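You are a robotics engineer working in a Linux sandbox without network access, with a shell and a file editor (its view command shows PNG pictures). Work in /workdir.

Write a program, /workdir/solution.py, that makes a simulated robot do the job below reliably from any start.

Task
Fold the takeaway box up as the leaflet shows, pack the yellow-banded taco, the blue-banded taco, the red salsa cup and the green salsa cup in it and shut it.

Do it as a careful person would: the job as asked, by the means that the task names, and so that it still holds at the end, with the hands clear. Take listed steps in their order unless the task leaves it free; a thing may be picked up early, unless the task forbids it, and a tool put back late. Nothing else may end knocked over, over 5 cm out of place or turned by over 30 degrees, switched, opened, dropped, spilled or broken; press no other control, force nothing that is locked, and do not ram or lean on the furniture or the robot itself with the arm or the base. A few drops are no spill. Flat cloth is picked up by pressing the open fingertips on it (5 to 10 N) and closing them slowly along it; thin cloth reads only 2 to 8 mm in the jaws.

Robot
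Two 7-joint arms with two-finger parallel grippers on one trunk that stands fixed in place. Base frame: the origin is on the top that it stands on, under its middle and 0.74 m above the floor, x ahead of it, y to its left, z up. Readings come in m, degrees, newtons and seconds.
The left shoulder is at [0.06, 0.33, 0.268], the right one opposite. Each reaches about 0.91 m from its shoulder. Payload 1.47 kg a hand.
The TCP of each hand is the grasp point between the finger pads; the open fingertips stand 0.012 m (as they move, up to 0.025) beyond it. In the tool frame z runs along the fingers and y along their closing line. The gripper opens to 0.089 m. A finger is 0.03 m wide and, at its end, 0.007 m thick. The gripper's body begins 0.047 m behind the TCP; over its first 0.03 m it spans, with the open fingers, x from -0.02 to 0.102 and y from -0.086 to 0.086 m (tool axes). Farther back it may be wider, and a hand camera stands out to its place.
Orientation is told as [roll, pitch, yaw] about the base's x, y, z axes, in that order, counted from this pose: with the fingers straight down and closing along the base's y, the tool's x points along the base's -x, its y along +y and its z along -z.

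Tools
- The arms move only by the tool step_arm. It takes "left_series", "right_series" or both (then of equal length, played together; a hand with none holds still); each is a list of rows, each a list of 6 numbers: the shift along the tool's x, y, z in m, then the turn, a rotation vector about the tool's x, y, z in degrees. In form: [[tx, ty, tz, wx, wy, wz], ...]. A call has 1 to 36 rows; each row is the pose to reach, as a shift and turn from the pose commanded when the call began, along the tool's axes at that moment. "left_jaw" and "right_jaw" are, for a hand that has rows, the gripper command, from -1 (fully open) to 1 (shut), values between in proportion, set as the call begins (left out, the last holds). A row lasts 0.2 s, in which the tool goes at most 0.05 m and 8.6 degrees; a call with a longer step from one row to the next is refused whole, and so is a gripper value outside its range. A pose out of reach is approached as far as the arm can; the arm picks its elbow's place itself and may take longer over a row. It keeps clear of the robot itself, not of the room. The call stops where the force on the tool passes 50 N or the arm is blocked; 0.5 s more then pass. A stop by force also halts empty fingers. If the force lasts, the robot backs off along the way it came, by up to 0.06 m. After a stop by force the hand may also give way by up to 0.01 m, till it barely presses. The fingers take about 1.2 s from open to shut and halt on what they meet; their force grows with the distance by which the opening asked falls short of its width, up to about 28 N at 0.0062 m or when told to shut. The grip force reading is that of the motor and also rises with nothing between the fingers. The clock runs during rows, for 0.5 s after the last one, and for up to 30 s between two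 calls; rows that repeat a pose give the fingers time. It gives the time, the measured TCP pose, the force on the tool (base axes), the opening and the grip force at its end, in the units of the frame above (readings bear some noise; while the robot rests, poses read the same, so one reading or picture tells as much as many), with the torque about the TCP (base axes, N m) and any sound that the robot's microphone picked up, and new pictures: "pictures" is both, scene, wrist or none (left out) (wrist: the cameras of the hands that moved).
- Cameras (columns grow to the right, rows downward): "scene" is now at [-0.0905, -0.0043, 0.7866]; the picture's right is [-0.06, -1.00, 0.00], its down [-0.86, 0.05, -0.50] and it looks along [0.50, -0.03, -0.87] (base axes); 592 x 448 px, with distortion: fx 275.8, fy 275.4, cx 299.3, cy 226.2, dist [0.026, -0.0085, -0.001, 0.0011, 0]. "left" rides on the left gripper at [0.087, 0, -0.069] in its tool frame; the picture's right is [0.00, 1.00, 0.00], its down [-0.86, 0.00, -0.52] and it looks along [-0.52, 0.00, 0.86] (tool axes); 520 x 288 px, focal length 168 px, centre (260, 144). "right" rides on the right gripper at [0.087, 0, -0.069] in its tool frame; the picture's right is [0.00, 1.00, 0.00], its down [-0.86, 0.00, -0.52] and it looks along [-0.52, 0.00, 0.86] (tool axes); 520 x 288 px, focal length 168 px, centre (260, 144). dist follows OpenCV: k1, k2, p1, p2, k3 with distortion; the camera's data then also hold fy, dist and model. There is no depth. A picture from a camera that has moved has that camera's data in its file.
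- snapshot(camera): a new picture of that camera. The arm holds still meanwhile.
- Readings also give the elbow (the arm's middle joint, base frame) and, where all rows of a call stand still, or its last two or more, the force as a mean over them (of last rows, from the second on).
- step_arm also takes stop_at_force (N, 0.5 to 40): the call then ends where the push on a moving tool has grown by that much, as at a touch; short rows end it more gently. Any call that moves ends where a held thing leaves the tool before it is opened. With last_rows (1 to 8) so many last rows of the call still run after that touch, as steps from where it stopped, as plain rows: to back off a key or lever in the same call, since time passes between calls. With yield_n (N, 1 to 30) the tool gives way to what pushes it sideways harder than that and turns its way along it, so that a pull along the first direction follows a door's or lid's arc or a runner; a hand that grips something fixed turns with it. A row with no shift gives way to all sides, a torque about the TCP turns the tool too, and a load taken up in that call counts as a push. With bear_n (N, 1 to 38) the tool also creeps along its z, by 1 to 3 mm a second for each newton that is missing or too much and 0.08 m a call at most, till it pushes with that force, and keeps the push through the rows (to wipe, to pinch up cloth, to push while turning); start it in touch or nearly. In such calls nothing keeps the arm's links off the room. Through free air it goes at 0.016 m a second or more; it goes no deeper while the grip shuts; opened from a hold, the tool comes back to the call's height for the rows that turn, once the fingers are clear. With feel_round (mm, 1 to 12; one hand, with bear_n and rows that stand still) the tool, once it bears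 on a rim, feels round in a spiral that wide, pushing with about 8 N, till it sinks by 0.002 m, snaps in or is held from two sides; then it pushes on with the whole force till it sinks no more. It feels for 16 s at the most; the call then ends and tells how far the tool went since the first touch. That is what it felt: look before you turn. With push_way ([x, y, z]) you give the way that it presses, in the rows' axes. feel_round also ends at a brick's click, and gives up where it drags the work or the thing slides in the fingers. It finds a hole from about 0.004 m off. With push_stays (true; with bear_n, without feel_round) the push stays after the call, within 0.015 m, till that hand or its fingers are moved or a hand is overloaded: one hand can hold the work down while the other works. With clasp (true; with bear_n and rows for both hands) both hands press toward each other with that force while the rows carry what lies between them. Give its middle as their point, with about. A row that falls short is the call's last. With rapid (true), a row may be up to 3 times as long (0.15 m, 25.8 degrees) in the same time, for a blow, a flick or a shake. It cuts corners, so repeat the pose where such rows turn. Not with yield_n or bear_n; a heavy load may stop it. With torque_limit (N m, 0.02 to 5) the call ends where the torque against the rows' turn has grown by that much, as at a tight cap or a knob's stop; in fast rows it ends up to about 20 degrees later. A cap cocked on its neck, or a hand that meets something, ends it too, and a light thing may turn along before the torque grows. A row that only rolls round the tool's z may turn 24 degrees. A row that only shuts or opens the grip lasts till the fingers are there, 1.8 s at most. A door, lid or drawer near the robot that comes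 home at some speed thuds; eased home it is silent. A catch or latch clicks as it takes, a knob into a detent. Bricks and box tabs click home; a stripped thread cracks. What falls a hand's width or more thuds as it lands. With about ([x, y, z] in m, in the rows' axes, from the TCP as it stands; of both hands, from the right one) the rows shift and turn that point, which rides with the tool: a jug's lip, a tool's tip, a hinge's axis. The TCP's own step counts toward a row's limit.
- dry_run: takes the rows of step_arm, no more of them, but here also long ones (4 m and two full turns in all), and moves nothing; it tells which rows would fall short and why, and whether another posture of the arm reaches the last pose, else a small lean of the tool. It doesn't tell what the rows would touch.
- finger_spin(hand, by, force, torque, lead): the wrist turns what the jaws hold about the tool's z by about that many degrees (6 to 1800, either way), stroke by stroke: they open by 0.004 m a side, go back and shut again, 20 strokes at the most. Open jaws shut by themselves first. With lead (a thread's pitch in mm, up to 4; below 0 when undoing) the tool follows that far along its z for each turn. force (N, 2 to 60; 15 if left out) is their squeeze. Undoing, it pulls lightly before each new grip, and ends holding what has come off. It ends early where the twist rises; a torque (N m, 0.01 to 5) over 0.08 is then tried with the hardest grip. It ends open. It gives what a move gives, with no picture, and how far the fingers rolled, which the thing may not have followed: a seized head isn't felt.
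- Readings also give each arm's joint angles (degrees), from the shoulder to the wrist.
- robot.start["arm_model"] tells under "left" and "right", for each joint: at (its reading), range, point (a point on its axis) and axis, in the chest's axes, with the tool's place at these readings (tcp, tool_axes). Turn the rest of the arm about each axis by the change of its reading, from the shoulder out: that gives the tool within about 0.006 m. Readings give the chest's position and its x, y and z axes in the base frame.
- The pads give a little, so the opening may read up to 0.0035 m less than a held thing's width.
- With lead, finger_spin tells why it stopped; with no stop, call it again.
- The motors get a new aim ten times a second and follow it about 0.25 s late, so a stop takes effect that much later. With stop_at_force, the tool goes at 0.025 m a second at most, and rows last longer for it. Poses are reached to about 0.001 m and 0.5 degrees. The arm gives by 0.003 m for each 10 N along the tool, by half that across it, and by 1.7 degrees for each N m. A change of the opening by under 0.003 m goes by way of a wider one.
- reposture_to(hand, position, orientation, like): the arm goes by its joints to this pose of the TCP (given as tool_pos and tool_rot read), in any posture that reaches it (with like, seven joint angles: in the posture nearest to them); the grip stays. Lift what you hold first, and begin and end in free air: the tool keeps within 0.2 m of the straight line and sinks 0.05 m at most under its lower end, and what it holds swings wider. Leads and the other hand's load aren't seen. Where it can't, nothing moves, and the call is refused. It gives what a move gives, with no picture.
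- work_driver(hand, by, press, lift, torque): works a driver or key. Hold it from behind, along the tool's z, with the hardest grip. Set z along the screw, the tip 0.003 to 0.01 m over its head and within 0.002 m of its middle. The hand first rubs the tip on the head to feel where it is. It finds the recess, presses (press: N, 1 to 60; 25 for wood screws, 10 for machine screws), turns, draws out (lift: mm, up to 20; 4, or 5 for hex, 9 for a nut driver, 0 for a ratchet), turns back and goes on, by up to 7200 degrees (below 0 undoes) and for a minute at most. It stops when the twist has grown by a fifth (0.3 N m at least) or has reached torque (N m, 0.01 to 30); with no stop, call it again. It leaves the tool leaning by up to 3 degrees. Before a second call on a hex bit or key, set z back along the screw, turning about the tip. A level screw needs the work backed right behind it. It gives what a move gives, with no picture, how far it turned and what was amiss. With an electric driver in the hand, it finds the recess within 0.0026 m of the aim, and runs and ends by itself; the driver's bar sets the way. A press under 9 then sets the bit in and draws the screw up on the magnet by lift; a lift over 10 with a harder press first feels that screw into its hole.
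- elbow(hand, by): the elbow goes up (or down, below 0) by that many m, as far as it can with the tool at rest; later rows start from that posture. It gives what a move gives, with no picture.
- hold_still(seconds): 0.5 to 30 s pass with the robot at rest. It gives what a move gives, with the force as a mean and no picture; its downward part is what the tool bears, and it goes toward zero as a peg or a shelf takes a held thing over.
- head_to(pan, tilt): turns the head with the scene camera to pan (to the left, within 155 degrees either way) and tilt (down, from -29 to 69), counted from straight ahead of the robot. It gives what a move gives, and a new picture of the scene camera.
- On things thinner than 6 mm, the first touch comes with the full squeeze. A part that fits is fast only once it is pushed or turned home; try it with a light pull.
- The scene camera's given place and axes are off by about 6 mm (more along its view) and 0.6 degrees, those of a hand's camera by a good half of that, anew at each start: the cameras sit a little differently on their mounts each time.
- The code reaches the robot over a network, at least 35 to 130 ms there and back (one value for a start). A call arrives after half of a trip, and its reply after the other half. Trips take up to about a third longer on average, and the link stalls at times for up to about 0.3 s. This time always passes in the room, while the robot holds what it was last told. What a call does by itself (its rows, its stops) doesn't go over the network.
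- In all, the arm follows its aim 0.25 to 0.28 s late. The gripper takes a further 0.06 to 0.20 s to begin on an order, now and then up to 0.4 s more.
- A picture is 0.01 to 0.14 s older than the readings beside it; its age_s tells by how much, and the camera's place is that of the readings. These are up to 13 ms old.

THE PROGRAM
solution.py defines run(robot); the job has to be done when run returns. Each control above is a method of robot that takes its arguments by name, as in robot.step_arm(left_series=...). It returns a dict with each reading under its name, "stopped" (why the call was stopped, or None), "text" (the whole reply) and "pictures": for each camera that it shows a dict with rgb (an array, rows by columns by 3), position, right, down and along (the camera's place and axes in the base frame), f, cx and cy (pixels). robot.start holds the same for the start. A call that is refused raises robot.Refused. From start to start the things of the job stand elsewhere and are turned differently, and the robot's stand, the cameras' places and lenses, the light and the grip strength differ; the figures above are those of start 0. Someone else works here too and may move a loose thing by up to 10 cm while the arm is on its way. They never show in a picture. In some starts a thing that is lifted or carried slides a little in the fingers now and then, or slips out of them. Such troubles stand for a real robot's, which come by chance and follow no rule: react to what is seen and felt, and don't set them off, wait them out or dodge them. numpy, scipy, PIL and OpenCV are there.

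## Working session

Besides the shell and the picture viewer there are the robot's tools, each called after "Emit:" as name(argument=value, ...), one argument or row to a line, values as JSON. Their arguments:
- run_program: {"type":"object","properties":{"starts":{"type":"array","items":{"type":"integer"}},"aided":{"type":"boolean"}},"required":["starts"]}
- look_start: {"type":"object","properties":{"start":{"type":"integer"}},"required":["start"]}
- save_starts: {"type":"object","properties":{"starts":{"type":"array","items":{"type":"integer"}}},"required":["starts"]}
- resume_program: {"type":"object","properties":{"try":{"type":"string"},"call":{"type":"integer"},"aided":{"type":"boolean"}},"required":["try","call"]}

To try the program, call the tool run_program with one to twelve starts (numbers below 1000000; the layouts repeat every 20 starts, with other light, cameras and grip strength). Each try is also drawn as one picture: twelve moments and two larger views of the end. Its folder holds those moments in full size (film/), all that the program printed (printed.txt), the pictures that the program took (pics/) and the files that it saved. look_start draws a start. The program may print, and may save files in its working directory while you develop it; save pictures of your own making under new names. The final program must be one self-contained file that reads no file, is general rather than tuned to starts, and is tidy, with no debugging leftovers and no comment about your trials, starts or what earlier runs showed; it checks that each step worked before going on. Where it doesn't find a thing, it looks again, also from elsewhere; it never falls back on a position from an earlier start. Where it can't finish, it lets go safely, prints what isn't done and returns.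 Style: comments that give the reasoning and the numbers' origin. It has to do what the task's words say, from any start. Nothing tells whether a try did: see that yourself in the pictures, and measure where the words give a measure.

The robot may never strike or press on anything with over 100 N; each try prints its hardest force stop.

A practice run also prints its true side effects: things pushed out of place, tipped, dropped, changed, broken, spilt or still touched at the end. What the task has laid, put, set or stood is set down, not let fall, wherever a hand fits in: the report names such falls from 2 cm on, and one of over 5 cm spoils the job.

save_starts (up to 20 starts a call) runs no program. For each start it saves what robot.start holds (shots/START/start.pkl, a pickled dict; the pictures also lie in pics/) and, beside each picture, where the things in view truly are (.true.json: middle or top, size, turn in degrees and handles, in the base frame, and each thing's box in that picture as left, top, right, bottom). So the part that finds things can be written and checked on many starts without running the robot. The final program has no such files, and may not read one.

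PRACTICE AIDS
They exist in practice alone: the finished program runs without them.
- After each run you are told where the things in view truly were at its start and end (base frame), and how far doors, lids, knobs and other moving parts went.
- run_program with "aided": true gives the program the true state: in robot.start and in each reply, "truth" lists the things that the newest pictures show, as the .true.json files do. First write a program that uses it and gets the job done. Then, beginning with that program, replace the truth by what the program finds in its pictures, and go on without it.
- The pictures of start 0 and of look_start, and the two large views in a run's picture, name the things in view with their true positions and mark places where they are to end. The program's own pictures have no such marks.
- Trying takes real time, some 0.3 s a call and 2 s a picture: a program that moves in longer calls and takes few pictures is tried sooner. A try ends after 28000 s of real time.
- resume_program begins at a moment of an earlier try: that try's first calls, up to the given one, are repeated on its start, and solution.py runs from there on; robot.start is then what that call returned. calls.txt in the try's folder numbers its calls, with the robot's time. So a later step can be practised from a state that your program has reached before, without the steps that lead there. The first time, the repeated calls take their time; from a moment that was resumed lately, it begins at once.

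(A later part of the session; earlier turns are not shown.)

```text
truly, parts that move: takeaway box left front ear turns from 90 (shut) to 0 (open) degrees: -0 at the start, -56.5 to 151.7 on the way, 89.6 at the end; takeaway box left inner wall turns from 90 (shut) to 0 (open) degrees: 0 at the start, 0 to 109.3 on the way, 92.6 at the end; takeaway box left wall top turns from 90 (shut) to 0 (open) degrees: 0 at the start, 0 to 97.9 on the way, 86.7 at the end; takeaway box left outer wall turns from 90 (shut) to 0 (open) degrees: 0 at the start, 0 to 90.4 on the way, 89.5 at the end; takeaway box front wall turns from 90 (shut) to 0 (open) degrees: 0 at the start, 0 to 154.1 on the way, 88.8 at the end; takeaway box left back ear turns from 90 (shut) to 0 (open) degrees: 0 at the start, -27.2 to 144.9 on the way, 89.5 at the end; takeaway box right front ear turns from 90 (shut) to 0 (open) degrees: -0 at the start, -56.5 to 151.2 on the way, 89.6 at the end; takeaway box back wall turns from 90 (shut) to 0 (open) degrees: -0 at the start, -1 to 147.2 on the way, 91.3 at the end
While trying to crease the back wall: the left hand cannot reach its place.
The box is folded, packed and shut.

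start 9: the program ran to its end; ended at 896 s after 427 calls; force stops 0; side effects: order taco1 broken; picture: runs/073_start9/film.png
truly, at the start (base frame, m): takeaway box middle [0.252, 0.03, 0.002], turned 53.0 degrees; yellow-banded taco middle [0.269, -0.341, 0.014], turned 116.0 degrees; takeaway box inside top [0.248, 0.032, 0.003], turned 53.0 degrees; blue-banded taco middle [0.076, -0.187, 0.014], turned 151.0 degrees; red salsa cup middle [0.239, 0.415, 0.015], turned 137.0 degrees; green salsa cup middle [0.327, 0.348, 0.015], turned 154.0 degrees; takeaway box front wall middle [0.326, -0.026, 0.002], turned to 0.0 degrees (shut 90.0, open 0.0); takeaway box right front ear middle [0.399, 0.074, 0.002], turned to -0.0 degrees (shut 90.0, open 0.0); takeaway box right inner wall middle [0.367, 0.183, 0.002], turned to 0.0 degrees (shut 90.0, open 0.0); takeaway box left front ear middle [0.251, -0.124, 0.002], turned to -0.0 degrees (shut 90.0, open 0.0); takeaway box right wall top middle [0.348, 0.158, 0.002], turned to 0.0 degrees (shut 90.0, open 0.0); takeaway box right outer wall middle [0.328, 0.132, 0.002], turned to 0.0 degrees (shut 90.0, open 0.0); takeaway box right back ear middle [0.252, 0.184, 0.002], turned to 0.0 degrees (shut 90.0, open 0.0); takeaway box right lid wing middle [0.168, 0.228, 0.002], turned to 0.0 degrees (shut 90.0, open 0.0); takeaway box left outer wall middle [0.175, -0.072, 0.002], turned to 0.0 degrees (shut 90.0, open 0.0); takeaway box left wall top middle [0.156, -0.098, 0.002], turned to 0.0 degrees (shut 90.0, open 0.0)
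truly, at the end (base frame, m): takeaway box middle [0.341, -0.001, 0.002], turned 90.0 degrees; yellow-banded taco middle [0.34, -0.042, 0.017], turned 180.0 degrees; takeaway box inside top [0.337, -0.001, 0.003], turned 90.0 degrees; blue-banded taco middle [0.074, -0.176, 0.014], turned 154.0 degrees; red salsa cup middle [0.239, 0.415, 0.015], turned 137.0 degrees; green salsa cup middle [0.327, 0.348, 0.015], turned 154.0 degrees; takeaway box left wall top middle [0.341, -0.096, 0.06], turned to 87.7 degrees (shut 90.0, open 0.0); takeaway box right wall top middle [0.341, 0.094, 0.06], turned to 89.2 degrees (shut 90.0, open 0.0); takeaway box left lid wing middle [0.27, -0.11, 0.123], turned to 1.2 degrees (shut 90.0, open 0.0); takeaway box right lid wing middle [0.269, 0.107, 0.123], turned to 0.1 degrees (shut 90.0, open 0.0); takeaway box left outer wall middle [0.341, -0.1, 0.031], turned to 89.5 degrees (shut 90.0, open 0.0); takeaway box right outer wall middle [0.341, 0.097, 0.031], turned to 89.5 degrees (shut 90.0, open 0.0); takeaway box left inner wall middle [0.341, -0.092, 0.031], turned to 91.5 degrees (shut 90.0, open 0.0); takeaway box right inner wall middle [0.341, 0.09, 0.031], turned to 90.1 degrees (shut 90.0, open 0.0); takeaway box tuck flap middle [0.264, -0.001, 0.209], turned to -0.0 degrees (shut 90.0, open 0.0); takeaway box lid middle [0.27, -0.001, 0.122], turned to 0.6 degrees (shut 90.0, open 0.0)
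truly, parts that move: takeaway box front wall turns from 90 (shut) to 0 (open) degrees: 0 at the start, 0 to 155.1 on the way, 91.1 at the end; takeaway box right front ear turns from 90 (shut) to 0 (open) degrees: -0 at the start, -59.9 to 152.5 on the way, 89.6 at the end; takeaway box right inner wall turns from 90 (shut) to 0 (open) degrees: 0 at the start, 0 to 109.9 on the way, 90.1 at the end; takeaway box left front ear turns from 90 (shut) to 0 (open) degrees: -0 at the start, -59.9 to 151.4 on the way, 89.6 at the end; takeaway box right wall top turns from 90 (shut) to 0 (open) degrees: 0 at the start, 0 to 98 on the way, 89.2 at the end; takeaway box right outer wall turns from 90 (shut) to 0 (open) degrees: 0 at the start, -0.1 to 90.4 on the way, 89.5 at the end; takeaway box right back ear turns from 90 (shut) to 0 (open) degrees: 0 at the start, -23.6 to 143.5 on the way, 89.5 at the end; takeaway box right lid wing turns from 90 (shut) to 0 (open) degrees: 0 at the start, 0 to 0.2 on the way, 0.1 at the end
While trying to pack the blue-banded taco: the blue-banded taco is not between the fingers.
While trying to pack the blue-banded taco: the blue-banded taco is not between the fingers.
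While trying to pack the blue-banded taco: the blue-banded taco is not between the fingers.
While trying to pack the blue-banded taco: the blue-banded taco is not between the fingers.
Stopped, as four tries to pack the blue-banded taco have failed. Not done: pack the blue-banded taco; make room for the cups; pack the red salsa cup; pack the green salsa cup; fold the left wing in; fold the right wing in; crease the flap; shut the lid.

start 10: the program ran to its end; ended at 831 s after 397 calls; force stops 0; side effects: none; picture: runs/073_start10/film.png
truly, at the start (base frame, m): takeaway box middle [0.244, 0.046, 0.002], turned 65.0 degrees; yellow-banded taco middle [0.276, -0.335, 0.014], turned -30.0 degrees; takeaway box inside top [0.241, 0.047, 0.003], turned 65.0 degrees; blue-banded taco middle [0.053, -0.225, 0.014], turned 156.0 degrees; red salsa cup middle [0.191, 0.285, 0.015], turned 161.0 degrees; green salsa cup middle [0.244, 0.399, 0.015], turned -3.0 degrees; takeaway box right inner wall middle [0.326, 0.219, 0.002], turned to 0.0 degrees (shut 90.0, open 0.0); takeaway box right front ear middle [0.38, 0.118, 0.002], turned to -0.0 degrees (shut 90.0, open 0.0); takeaway box right wall top middle [0.312, 0.19, 0.002], turned to 0.0 degrees (shut 90.0, open 0.0); takeaway box right outer wall middle [0.299, 0.161, 0.002], turned to 0.0 degrees (shut 90.0, open 0.0); takeaway box front wall middle [0.328, 0.006, 0.002], turned to 0.0 degrees (shut 90.0, open 0.0); takeaway box left front ear middle [0.274, -0.105, 0.002], turned to -0.0 degrees (shut 90.0, open 0.0); takeaway box right back ear middle [0.214, 0.196, 0.002], turned to 0.0 degrees (shut 90.0, open 0.0); takeaway box left outer wall middle [0.19, -0.07, 0.002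], turned to 0.0 degrees (shut 90.0, open 0.0); takeaway box left wall top middle [0.176, -0.099, 0.002], turned to 0.0 degrees (shut 90.0, open 0.0); takeaway box left inner wall middle [0.162, -0.128, 0.002], turned to 0.0 degrees (shut 90.0, open 0.0)
truly, at the end (base frame, m): takeaway box middle [0.343, -0.001, 0.002], turned 90.0 degrees; yellow-banded taco middle [0.341, -0.042, 0.017], turned 0.0 degrees; takeaway box inside top [0.339, -0.001, 0.003], turned 90.0 degrees; blue-banded taco middle [0.053, -0.225, 0.014], turned 156.0 degrees; red salsa cup middle [0.191, 0.285, 0.015], turned 161.0 degrees; green salsa cup middle [0.244, 0.399, 0.015], turned -3.0 degrees; takeaway box left wall top middle [0.343, -0.096, 0.06], turned to 88.2 degrees (shut 90.0, open 0.0); takeaway box right wall top middle [0.343, 0.094, 0.06], turned to 87.8 degrees (shut 90.0, open 0.0); takeaway box right lid wing middle [0.271, 0.107, 0.123], turned to 0.0 degrees (shut 90.0, open 0.0); takeaway box left lid wing middle [0.272, -0.109, 0.123], turned to 1.2 degrees (shut 90.0, open 0.0); takeaway box left outer wall middle [0.343, -0.1, 0.031], turned to 89.5 degrees (shut 90.0, open 0.0); takeaway box right outer wall middle [0.343, 0.098, 0.031], turned to 89.5 degrees (shut 90.0, open 0.0); takeaway box left inner wall middle [0.343, -0.092, 0.031], turned to 91.1 degrees (shut 90.0, open 0.0); takeaway box right inner wall middle [0.343, 0.09, 0.031], turned to 91.5 degrees (shut 90.0, open 0.0); takeaway box tuck flap middle [0.266, -0.001, 0.209], turned to -0.0 degrees (shut 90.0, open 0.0); takeaway box lid middle [0.271, -0.001, 0.122], turned to 0.4 degrees (shut 90.0, open 0.0)
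truly, parts that move: takeaway box right inner wall turns from 90 (shut) to 0 (open) degrees: 0 at the start, 0 to 108.7 on the way, 91.5 at the end; takeaway box right front ear turns from 90 (shut) to 0 (open) degrees: -0 at the start, -53.6 to 151 on the way, 89.6 at the end; takeaway box right wall top turns from 90 (shut) to 0 (open) degrees: 0 at the start, 0 to 98 on the way, 87.8 at the end; takeaway box right outer wall turns from 90 (shut) to 0 (open) degrees: 0 at the start, -0.1 to 90.4 on the way, 89.5 at the end; takeaway box front wall turns from 90 (shut) to 0 (open) degrees: 0 at the start, 0 to 153.2 on the way, 91.2 at the end; takeaway box left front ear turns from 90 (shut) to 0 (open) degrees: -0 at the start, -53.6 to 151.3 on the way, 89.6 at the end; takeaway box right back ear turns from 90 (shut) to 0 (open) degrees: 0 at the start, -27.8 to 141.2 on the way, 89.5 at the end; takeaway box left outer wall turns from 90 (shut) to 0 (open) degrees: 0 at the start, 0 to 90.4 on the way, 89.5 at the end
While trying to pack the blue-banded taco: the blue-banded taco is out of reach.
While trying to pack the blue-banded taco: the blue-banded taco is out of reach.
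While trying to pack the blue-banded taco: the blue-banded taco is out of reach.
While trying to pack the blue-banded taco: the blue-banded taco is out of reach.
Stopped, as four tries to pack the blue-banded taco have failed. Not done: pack the blue-banded taco; make room for the cups; pack the red salsa cup; pack the green salsa cup; fold the left wing in; fold the right wing in; crease the flap; shut the lid.

start 11: the program ran to its end; ended at 992 s after 507 calls; force stops 1, the hardest at 50 N; side effects: red salsa cup was let fall 5 cm into its place; picture: runs/073_start11/film.png
truly, at the start (base frame, m): takeaway box middle [0.169, -0.104, 0.002], turned 73.0 degrees; yellow-banded taco middle [0.245, -0.364, 0.014], turned 169.0 degrees; takeaway box inside top [0.165, -0.103, 0.003], turned 73.0 degrees; blue-banded taco middle [0.057, -0.479, 0.014], turned -73.0 degrees; red salsa cup middle [0.13, 0.202, 0.015], turned -150.0 degrees; green salsa cup middle [0.203, 0.212, 0.015], turned 7.0 degrees; takeaway box right front ear middle [0.293, -0.014, 0.002], turned to -0.0 degrees (shut 90.0, open 0.0); takeaway box front wall middle [0.257, -0.132, 0.002], turned to 0.0 degrees (shut 90.0, open 0.0); takeaway box right wall top middle [0.216, 0.048, 0.002], turned to 0.0 degrees (shut 90.0, open 0.0); takeaway box right inner wall middle [0.226, 0.079, 0.002], turned to 0.0 degrees (shut 90.0, open 0.0); takeaway box right outer wall middle [0.207, 0.018, 0.002], turned to 0.0 degrees (shut 90.0, open 0.0); takeaway box left front ear middle [0.22, -0.249, 0.002], turned to -0.0 degrees (shut 90.0, open 0.0)
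truly, at the end (base frame, m): takeaway box middle [0.315, 0.0, 0.002], turned 90.0 degrees; yellow-banded taco middle [0.312, -0.056, 0.017], turned 179.0 degrees; takeaway box inside top [0.311, 0.0, 0.003], turned 90.0 degrees; blue-banded taco middle [0.316, -0.018, 0.017], turned -1.0 degrees; red salsa cup middle [0.244, 0.266, 0.02], turned -34.0 degrees; green salsa cup middle [0.202, 0.208, 0.015], turned 5.0 degrees; takeaway box left wall top middle [0.315, -0.095, 0.059], turned to 93.1 degrees (shut 90.0, open 0.0); takeaway box left lid wing middle [0.244, -0.108, 0.123], turned to 1.2 degrees (shut 90.0, open 0.0); takeaway box right lid wing middle [0.244, 0.109, 0.123], turned to 0.0 degrees (shut 90.0, open 0.0); takeaway box right wall top middle [0.316, 0.096, 0.06], turned to 89.3 degrees (shut 90.0, open 0.0); takeaway box left outer wall middle [0.315, -0.098, 0.031], turned to 89.5 degrees (shut 90.0, open 0.0); takeaway box right outer wall middle [0.316, 0.099, 0.031], turned to 89.5 degrees (shut 90.0, open 0.0); takeaway box left inner wall middle [0.315, -0.091, 0.031], turned to 86.2 degrees (shut 90.0, open 0.0); takeaway box right inner wall middle [0.316, 0.092, 0.031], turned to 90.0 degrees (shut 90.0, open 0.0); takeaway box tuck flap middle [0.239, 0.001, 0.209], turned to 0.0 degrees (shut 90.0, open 0.0); takeaway box lid middle [0.244, 0.001, 0.122], turned to 0.7 degrees (shut 90.0, open 0.0)
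truly, parts that move: takeaway box right front ear turns from 90 (shut) to 0 (open) degrees: -0 at the start, -60.6 to 149.9 on the way, 89.6 at the end; takeaway box front wall turns from 90 (shut) to 0 (open) degrees: 0 at the start, 0 to 155.3 on the way, 91.1 at the end; takeaway box right wall top turns from 90 (shut) to 0 (open) degrees: 0 at the start, 0 to 97.9 on the way, 89.3 at the end; takeaway box right inner wall turns from 90 (shut) to 0 (open) degrees: 0 at the start, 0 to 110.3 on the way, 90 at the end; takeaway box right outer wall turns from 90 (shut) to 0 (open) degrees: 0 at the start, -0.1 to 90.5 on the way, 89.5 at the end; takeaway box left front ear turns from 90 (shut) to 0 (open) degrees: -0 at the start, -60.6 to 151.2 on the way, 89.6 at the end; takeaway box left outer wall turns from 90 (shut) to 0 (open) degrees: 0 at the start, 0 to 90.4 on the way, 89.5 at the end; takeaway box left wall top turns from 90 (shut) to 0 (open) degrees: 0 at the start, 0 to 98.2 on the way, 93.1 at the end
While trying to raise the front wall: the right hand was stopped: stopped in row 3 (left hand): the force on the tool passed its limit at 50 N (the readings are from after the stop); the commanded pose is now the measured one.
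While trying to crease the back wall: the right hand cannot reach its place.
While trying to pack the red salsa cup: the left hand was stopped: stopped in row 8 (left hand): the held thing left the tool; the commanded pose is now the measured one.
While trying to pack the red salsa cup: the red salsa cup is gone.
While trying to pack the red salsa cup: the red salsa cup is gone.
While trying to pack the red salsa cup: the red salsa cup is gone.
Stopped, as four tries to pack the red salsa cup have failed. Not done: pack the red salsa cup; pack the green salsa cup; fold the left wing in; fold the right wing in; crease the flap; shut the lid.

start 12: the program ran to its end; ended at 820 s after 395 calls; force stops 0; side effects: none; picture: runs/073_start12/film.png
truly, at the start (base frame, m): takeaway box middle [0.235, 0.066, 0.002], turned 106.0 degrees; yellow-banded taco middle [0.319, -0.336, 0.014], turned -53.0 degrees; takeaway box inside top [0.231, 0.065, 0.003], turned 106.0 degrees; blue-banded taco middle [0.158, -0.267, 0.014], turned 101.0 degrees; red salsa cup middle [0.341, 0.288, 0.015], turned -14.0 degrees; green salsa cup middle [0.27, 0.352, 0.015], turned 97.0 degrees; takeaway box left front ear middle [0.356, -0.028, 0.002], turned to -0.0 degrees (shut 90.0, open 0.0); takeaway box left inner wall middle [0.286, -0.118, 0.002], turned to 0.0 degrees (shut 90.0, open 0.0); takeaway box left wall top middle [0.278, -0.088, 0.002], turned to 0.0 degrees (shut 90.0, open 0.0); takeaway box left outer wall middle [0.269, -0.056, 0.002], turned to 0.0 degrees (shut 90.0, open 0.0); takeaway box right front ear middle [0.29, 0.21, 0.002], turned to -0.0 degrees (shut 90.0, open 0.0); takeaway box front wall middle [0.324, 0.091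, 0.002], turned to 0.0 degrees (shut 90.0, open 0.0); takeaway box left back ear middle [0.18, -0.077, 0.002], turned to 0.0 degrees (shut 90.0, open 0.0); takeaway box right outer wall middle [0.2, 0.189, 0.002], turned to 0.0 degrees (shut 90.0, open 0.0); takeaway box right wall top middle [0.192, 0.22, 0.002], turned to 0.0 degrees (shut 90.0, open 0.0); takeaway box right inner wall middle [0.183, 0.251, 0.002], turned to 0.0 degrees (shut 90.0, open 0.0)
truly, at the end (base frame, m): takeaway box middle [0.34, 0.003, 0.002], turned 90.0 degrees; yellow-banded taco middle [0.337, -0.034, 0.017], turned 0.0 degrees; takeaway box inside top [0.336, 0.003, 0.003], turned 90.0 degrees; blue-banded taco middle [0.158, -0.267, 0.014], turned 101.0 degrees; red salsa cup middle [0.341, 0.288, 0.015], turned -14.0 degrees; green salsa cup middle [0.27, 0.352, 0.015], turned 97.0 degrees; takeaway box left wall top middle [0.34, -0.092, 0.06], turned to 90.4 degrees (shut 90.0, open 0.0); takeaway box left lid wing middle [0.269, -0.106, 0.123], turned to 1.2 degrees (shut 90.0, open 0.0); takeaway box right wall top middle [0.34, 0.098, 0.06], turned to 87.1 degrees (shut 90.0, open 0.0); takeaway box right lid wing middle [0.268, 0.111, 0.123], turned to 0.1 degrees (shut 90.0, open 0.0); takeaway box left outer wall middle [0.34, -0.096, 0.031], turned to 89.5 degrees (shut 90.0, open 0.0); takeaway box right outer wall middle [0.34, 0.101, 0.031], turned to 89.5 degrees (shut 90.0, open 0.0); takeaway box left inner wall middle [0.34, -0.089, 0.031], turned to 88.9 degrees (shut 90.0, open 0.0); takeaway box right inner wall middle [0.34, 0.094, 0.031], turned to 92.2 degrees (shut 90.0, open 0.0); takeaway box tuck flap middle [0.263, 0.003, 0.209], turned to -0.0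 degrees (shut 90.0, open 0.0); takeaway box lid middle [0.268, 0.003, 0.122], turned to 0.5 degrees (shut 90.0, open 0.0)
truly, parts that move: takeaway box left front ear turns from 90 (shut) to 0 (open) degrees: -0 at the start, -52.7 to 149.5 on the way, 89.6 at the end; takeaway box left inner wall turns from 90 (shut) to 0 (open) degrees: 0 at the start, 0 to 109.9 on the way, 88.9 at the end; takeaway box left wall top turns from 90 (shut) to 0 (open) degrees: 0 at the start, 0 to 98 on the way, 90.4 at the end; takeaway box left outer wall turns from 90 (shut) to 0 (open) degrees: 0 at the start, 0 to 90.5 on the way, 89.5 at the end; takeaway box right front ear turns from 90 (shut) to 0 (open) degrees: -0 at the start, -52.7 to 150.1 on the way, 89.6 at the end; takeaway box front wall turns from 90 (shut) to 0 (open) degrees: 0 at the start, 0 to 153 on the way, 90.6 at the end; takeaway box left back ear turns from 90 (shut) to 0 (open) degrees: 0 at the start, -25.3 to 144.7 on the way, 89.5 at the end; takeaway box right outer wall turns from 90 (shut) to 0 (open) degrees: 0 at the start, -0.2 to 90.4 on the way, 89.5 at the end
While trying to pack the blue-banded taco: the blue-banded taco is out of reach.
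While trying to pack the blue-banded taco: the blue-banded taco is out of reach.
While trying to pack the blue-banded taco: the blue-banded taco is out of reach.
While trying to pack the blue-banded taco: the blue-banded taco is out of reach.
Stopped, as four tries to pack the blue-banded taco have failed. Not done: pack the blue-banded taco; make room for the cups; pack the red salsa cup; pack the green salsa cup; fold the left wing in; fold the right wing in; crease the flap; shut the lid.

start 14: the program ran to its end; ended at 161 s after 76 calls; force stops 0; side effects: none; picture: runs/073_start14/film.png
truly, at the start (base frame, m): takeaway box middle [0.243, 0.103, 0.002], turned 77.0 degrees; yellow-banded taco middle [0.276, -0.258, 0.014], turned -8.0 degrees; takeaway box inside top [0.239, 0.104, 0.003], turned 77.0 degrees; blue-banded taco middle [0.108, -0.184, 0.014], turned -12.0 degrees; red salsa cup middle [0.276, 0.387, 0.015], turned 95.0 degrees; green salsa cup middle [0.381, 0.282, 0.015], turned -160.0 degrees; takeaway box right front ear middle [0.36, 0.202, 0.002], turned to -0.0 degrees (shut 90.0, open 0.0); takeaway box right inner wall middle [0.287, 0.29, 0.002], turned to 0.0 degrees (shut 90.0, open 0.0); takeaway box right wall top middle [0.279, 0.259, 0.002], turned to 0.0 degrees (shut 90.0, open 0.0); takeaway box right outer wall middle [0.272, 0.227, 0.002], turned to 0.0 degrees (shut 90.0, open 0.0); takeaway box left front ear middle [0.304, -0.038, 0.002], turned to -0.0 degrees (shut 90.0, open 0.0); takeaway box front wall middle [0.333, 0.082, 0.002], turned to 0.0 degrees (shut 90.0, open 0.0); takeaway box left outer wall middle [0.214, -0.021, 0.002], turned to 0.0 degrees (shut 90.0, open 0.0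); takeaway box right back ear middle [0.182, 0.244, 0.002], turned to 0.0 degrees (shut 90.0, open 0.0); takeaway box left wall top middle [0.206, -0.053, 0.002], turned to 0.0 degrees (shut 90.0, open 0.0); takeaway box left inner wall middle [0.199, -0.083, 0.002], turned to 0.0 degrees (shut 90.0, open 0.0)
truly, at the end (base frame, m): takeaway box middle [0.243, 0.103, 0.002], turned 77.0 degrees; yellow-banded taco middle [0.276, -0.258, 0.014], turned -8.0 degrees; takeaway box inside top [0.239, 0.104, 0.003], turned 77.0 degrees; blue-banded taco middle [0.108, -0.184, 0.014], turned -12.0 degrees; red salsa cup middle [0.276, 0.387, 0.015], turned 95.0 degrees; green salsa cup middle [0.381, 0.282, 0.015], turned -160.0 degrees; takeaway box right front ear middle [0.36, 0.202, 0.002], turned to -0.0 degrees (shut 90.0, open 0.0); takeaway box left front ear middle [0.304, -0.038, 0.002], turned to -0.0 degrees (shut 90.0, open 0.0); takeaway box right wall top middle [0.279, 0.259, 0.002], turned to 0.0 degrees (shut 90.0, open 0.0); takeaway box right inner wall middle [0.287, 0.29, 0.002], turned to 0.0 degrees (shut 90.0, open 0.0); takeaway box right outer wall middle [0.272, 0.227, 0.002], turned to 0.0 degrees (shut 90.0, open 0.0); takeaway box left outer wall middle [0.214, -0.021, 0.002], turned to 0.0 degrees (shut 90.0, open 0.0); takeaway box front wall middle [0.333, 0.082, 0.002], turned to 0.0 degrees (shut 90.0, open 0.0); takeaway box left wall top middle [0.206, -0.053, 0.002], turned to 0.0 degrees (shut 90.0, open 0.0); takeaway box left inner wall middle [0.199, -0.083, 0.002], turned to 0.0 degrees (shut 90.0, open 0.0); takeaway box right back ear middle [0.182, 0.244, 0.002], turned to 0.0 degrees (shut 90.0, open 0.0)
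truly, parts that move: takeaway box right front ear turns from 90 (shut) to 0 (open) degrees: -0 at the start, -0 to -0 on the way, -0 at the end; takeaway box right inner wall turns from 90 (shut) to 0 (open) degrees: 0 at the start, 0 to 0 on the way, 0 at the end; takeaway box right wall top turns from 90 (shut) to 0 (open) degrees: 0 at the start, 0 to 0 on the way, 0 at the end; takeaway box right outer wall turns from 90 (shut) to 0 (open) degrees: 0 at the start, 0 to 0 on the way, 0 at the end; takeaway box left front ear turns from 90 (shut) to 0 (open) degrees: -0 at the start, -0 to -0 on the way, -0 at the end; takeaway box front wall turns from 90 (shut) to 0 (open) degrees: 0 at the start, 0 to 0 on the way, 0 at the end; takeaway box left outer wall turns from 90 (shut) to 0 (open) degrees: 0 at the start, 0 to 0 on the way, 0 at the end; takeaway box right back ear turns from 90 (shut) to 0 (open) degrees: 0 at the start, 0 to 0 on the way, 0 at the end
Stopped, as four tries to find the blank have failed. Not done: find the blank; raise the front wall; crease the back wall; crease the right rim; crease the left rim; raise the back wall; fold the left ears in; fold the right ears in; lock the right side; lock the left side; pack the yellow-banded taco; pack the blue-banded taco; make room for the cups; pack the red salsa cup; pack the green salsa cup; fold the left wing in; fold the right wing in; crease the flap; shut the lid.

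start 19: the program ran to its end; ended at 1234 s after 603 calls; force stops 1, the hardest at 51 N; side effects: none; picture: runs/073_start19/film.png
truly, at the start (base frame, m): takeaway box middle [0.209, -0.059, 0.002], turned 123.0 degrees; yellow-banded taco middle [0.221, -0.34, 0.014], turned 117.0 degrees; takeaway box inside top [0.205, -0.061, 0.003], turned 123.0 degrees; blue-banded taco middle [0.318, -0.328, 0.014], turned -92.0 degrees; red salsa cup middle [0.244, 0.24, 0.015], turned 18.0 degrees; green salsa cup middle [0.213, 0.369, 0.015], turned -107.0 degrees; takeaway box left inner wall middle [0.312, -0.22, 0.002], turned to 0.0 degrees (shut 90.0, open 0.0); takeaway box front wall middle [0.287, -0.009, 0.002], turned to 0.0 degrees (shut 90.0, open 0.0); takeaway box left wall top middle [0.295, -0.193, 0.002], turned to 0.0 degrees (shut 90.0, open 0.0); takeaway box right front ear middle [0.219, 0.095, 0.002], turned to -0.0 degrees (shut 90.0, open 0.0); takeaway box left front ear middle [0.352, -0.113, 0.002], turned to -0.0 degrees (shut 90.0, open 0.0); takeaway box left outer wall middle [0.277, -0.166, 0.002], turned to 0.0 degrees (shut 90.0, open 0.0); takeaway box left back ear middle [0.198, -0.212, 0.002], turned to 0.0 degrees (shut 90.0, open 0.0); takeaway box right outer wall middle [0.14, 0.049, 0.002], turned to 0.0 degrees (shut 90.0, open 0.0); takeaway box right wall top middle [0.122, 0.076, 0.002], turned to 0.0 degrees (shut 90.0, open 0.0); takeaway box right inner wall middle [0.105, 0.103, 0.002], turned to 0.0 degrees (shut 90.0, open 0.0)
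truly, at the end (base frame, m): takeaway box right wall top middle [0.382, 0.073, 0.06], turned to 88.0 degrees (shut 90.0, open 0.0); takeaway box left wall top middle [0.379, -0.118, 0.06], turned to 82.3 degrees (shut 90.0, open 0.0); takeaway box right lid wing middle [0.383, 0.062, 0.036], turned to 96.0 degrees (shut 90.0, open 0.0); takeaway box right outer wall middle [0.383, 0.076, 0.031], turned to 89.5 degrees (shut 90.0, open 0.0); takeaway box right inner wall middle [0.382, 0.069, 0.031], turned to 91.3 degrees (shut 90.0, open 0.0); takeaway box left lid wing middle [0.38, -0.108, 0.036], turned to 94.1 degrees (shut 90.0, open 0.0); takeaway box left outer wall middle [0.379, -0.121, 0.031], turned to 89.6 degrees (shut 90.0, open 0.0); takeaway box left inner wall middle [0.379, -0.114, 0.032], turned to 97.0 degrees (shut 90.0, open 0.0); takeaway box lid middle [0.38, -0.023, 0.057], turned to 90.8 degrees (shut 90.0, open 0.0); takeaway box front wall middle [0.445, -0.024, 0.03], turned to 89.0 degrees (shut 90.0, open 0.0); takeaway box back wall middle [0.317, -0.021, 0.031], turned to 91.3 degrees (shut 90.0, open 0.0)
truly, parts that move: takeaway box left inner wall turns from 90 (shut) to 0 (open) degrees: 0 at the start, 0 to 110.1 on the way, 97 at the end; takeaway box front wall turns from 90 (shut) to 0 (open) degrees: 0 at the start, 0 to 154.3 on the way, 89 at the end; takeaway box left wall top turns from 90 (shut) to 0 (open) degrees: 0 at the start, 0 to 98 on the way, 82.3 at the end; takeaway box right front ear turns from 90 (shut) to 0 (open) degrees: -0 at the start, -57.1 to 151.3 on the way, 89.6 at the end; takeaway box left front ear turns from 90 (shut) to 0 (open) degrees: -0 at the start, -57.1 to 150.5 on the way,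 89.6 at the end; takeaway box left outer wall turns from 90 (shut) to 0 (open) degrees: 0 at the start, 0 to 90.1 on the way, 89.6 at the end; takeaway box left back ear turns from 90 (shut) to 0 (open) degrees: 0 at the start, -25.4 to 143 on the way, 89.5 at the end; takeaway box right outer wall turns from 90 (shut) to 0 (open) degrees: 0 at the start, -0.1 to 90.4 on the way, 89.5 at the end
While trying to pack the red salsa cup: the left hand was stopped: stopped in row 10 (left hand): the held thing left the tool; the commanded pose is now the measured one.
While trying to shut the lid: the left hand was stopped: stopped in row 4 (left hand): the force on the tool passed its limit at 51 N (the readings are from after the stop); the commanded pose is now the measured one.
The box is folded, packed and shut.
```

```bash
cd /workdir; ls; ls src dev; wc -l src/*; ls runs 2>/dev/null | tail -20
```

```text
data
dev
pics
runs
shots
solution.py
src
start0
dev:
build.py
data.py
final.py
hook.py
lg.py
mont.py
old
old2
rect.py
sub.py
vt.py

src:
00_head.py
10_card.py
20_vision.py
30_hands.py
40_route.py
50_job.py
60_fold.py
70_food.py
80_lid.py
90_main.py
   52 src/00_head.py
  118 src/10_card.py
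  371 src/20_vision.py
  199 src/30_hands.py
  126 src/40_route.py
  186 src/50_job.py
  391 src/60_fold.py
  172 src/70_food.py
  128 src/80_lid.py
   82 src/90_main.py
 1825 total
067_start6
067_start8
068_start17
069_start17
070_start8
071_start6
072_start17
072_start6
073_start0
073_start10
073_start11
073_start12
073_start14
073_start19
073_start2
073_start5
073_start6
073_start7
073_start8
073_start9
```

```bash
cd /workdir; cat src/00_head.py src/10_card.py
```

```text
"""Fold a takeaway box from its flat blank, pack two tacos and two salsa cups, and shut it.

Order of the work, as on the leaflet: front and back wall up, their ears in, each side wall up
and rolled over the ears till its tabs click, food in, the lid's wings in, lid down with its
flap tucked behind the front wall.

Card springs back by 45 to 70 degrees, so every crease is bent well past its place and held for
some seconds. A flat panel cannot be got at from above, so the blank is worked at the table's
edge, where a finger can come from below. After each step the hands draw back and a jointed
model of the card is fitted to the pictures; it gives the box's place and every fold's angle.

Lengths are in m and angles in degrees unless said otherwise. The box frame has its origin in
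the middle of the box's floor, X toward the front wall, Y to the left and Z up.
"""
import contextlib
import itertools
import math
import re
from functools import partial

import cv2
import numpy as np
from scipy.spatial import cKDTree
from scipy.spatial.transform import Rotation

HANDS = ('left', 'right')
SIDE = {'left': 1, 'right': -1}
OTHER = {'left': 'right', 'right': 'left'}


class GiveUp(Exception):
    """The job cannot be carried on."""


def unit(vector):
    return np.asarray(vector, float) / np.linalg.norm(vector)


def heading(angle):
    """Cosine and sine of an angle."""
    return np.array([math.cos(math.radians(angle)), math.sin(math.radians(angle))])


def turned(rotation_vector):
    """Matrix (or matrices) of a rotation vector in degrees."""
    return Rotation.from_rotvec(rotation_vector, degrees=True).as_matrix()


def wrapped(angle, period=360):
    return (angle + period / 2) % period - period / 2


# ---------------------------------------------------------------------------- the card

HALF_THICK = 0.0015  # the card is 3 mm thick; creases lie in its middle plane


def blank_panels():
    """name: (parent, point on the crease, direction away from the parent, outline), in mm.

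    The outlines are those of the flat blank in the box frame, measured in top views of it.
    """
    def both(half):
        return half + [(x, -y) for x, y in half[::-1]]

    panels = {
        'floor': (None, None, None, both([(64, 98.3), (-64, 98.3)])),
        'front': ('floor', (64, 0), (1, 0),
                  both([(64, 95), (121.2, 95), (121.2, 11), (113, 6)])),
        'back': ('floor', (-64, 0), (-1, 0), both([(-64, 95), (-122.5, 95)])),
        'lid': ('back', (-122.5, 0), (-1, 0), both([(-122.5, 86.5), (-245.5, 86.5)])),
        'tuck': ('lid', (-245.5, 0), (-1, 0),
                 both([(-245.5, 82.4), (-278, 82.4), (-291, 77), (-296.3, 64)])),
    }
    one_side = {
        'outer': ('floor', [(64, 98.3), (64, 156.3), (-64, 156.3), (-64, 98.3)]),
        'rim': ('outer', [(61.5, 156.3), (61.5, 163.2), (-61.5, 163.2), (-61.5, 156.3)]),
        'inner': ('rim', [(61.5, 163.2), (58, 218.5), (46, 218.5), (44, 221.2), (22, 221.2),
                          (20, 218.5), (-20, 218.5), (-22, 221.2), (-44, 221.2), (-46, 218.5),
                          (-58, 218.5), (-61.5, 163.2)]),
        'front ear': ('front', [(67, 95), (69, 154), (103, 154), (117.6, 129), (120.5, 95)]),
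        'back ear': ('back', [(-67, 95), (-69, 154), (-103, 154), (-117.6, 129), (-120.5, 95)]),
        'wing': ('lid', [(-123, 86.5), (-125, 96), (-136.5, 111.5), (-158, 128.3),
                         (-178, 136.8), (-220.7, 136.8), (-240, 86.5)]),
    }
    for hand, s in SIDE.items():
        for name, (parent, outline) in one_side.items():
            parent = f'{hand} {parent}' if parent in one_side else parent
            panels[f'{hand} {name}'] = (parent, (0, outline[0][1] * s), (0, s),
                                        [(x, y * s) for x, y in outline])
    return panels


PANELS = blank_panels()
FOLDS = list(PANELS)[1:]
OUTLINES = {name: np.c_[panel[3], np.zeros(len(panel[3]))] / 1000
            for name, panel in PANELS.items()}


def rim_points(outline, step):
    """Points along an outline, and the outline's direction at each."""
    points, ways = [], []
    for a, b in zip(outline, np.roll(outline, -1, 0)):
        count = max(1, round(np.linalg.norm(b - a) / step))
        points += [a + (b - a) * (i + 0.5) / count for i in range(count)]
        ways += [unit(b - a)] * count
    return np.array(points), np.array(ways)


def face_points(outline, step):
    """Points that cover a panel, its rim included."""
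    flat = outline[:, :2].astype(np.float32)
    low, high = flat.min(0), flat.max(0)
    inside = [(x, y, 0) for x in np.arange(low[0], high[0], step)
              for y in np.arange(low[1], high[1], step)
              if cv2.pointPolygonTest(flat, (float(x), float(y)), False) > 0]
    return np.vstack([outline, rim_points(outline, step)[0]] + inside)


RIMS = {name: rim_points(outline, 0.004) for name, outline in OUTLINES.items()}
FACES = {name: face_points(outline, 0.008) for name, outline in OUTLINES.items()}


class Card(dict):
    """The box's place ('x', 'y', 'turn') and the angle of each fold (0 is flat, 90 is up)."""

    def __init__(self, values=()):
        super().__init__(dict.fromkeys(['x', 'y', 'turn'] + FOLDS, 0.0))
        self.update(values)

    def but(self, changes):
        return Card({**self, **changes})

    @property
    def origin(self):
        return np.array([self['x'], self['y'], 0.0])

    @property
    def axes(self):
        return turned([0, 0, self['turn']])

    def to_box(self, point):
        return self.axes.T @ (point - self.origin)

    def to_base(self, point):
        return self.origin + self.axes @ point

    def frames(self):
        """For each panel the rotation and shift that take its flat outline to the base frame."""
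        bends = turned([np.array([PANELS[n][2][1], -PANELS[n][2][0], 0]) * self[n] for n in FOLDS])
        frames = {'floor': (self.axes, self.origin + [0, 0, HALF_THICK])}
        for name, bend in zip(FOLDS, bends):
            rotation, shift = frames[PANELS[name][0]]
            crease = np.r_[PANELS[name][1], 0] / 1000
            frames[name] = (rotation @ bend, shift + rotation @ (crease - bend @ crease))
        return frames

    def faces(self, between=None):
        """Both faces of every panel (or of those whose plane parts two points), as polygons."""
        return [(OUTLINES[name] + [0, 0, z]) @ rotation.T + shift
                for name, (rotation, shift) in self.frames().items()
                if between is None or np.prod((between - shift) @ rotation[:, 2]) < 0
                for z in (-HALF_THICK, HALF_THICK)]

    def cloud(self):
        """Points all over the card, in the base frame."""
        return np.vstack([FACES[n] @ rotation.T + shift
                          for n, (rotation, shift) in self.frames().items()])
```

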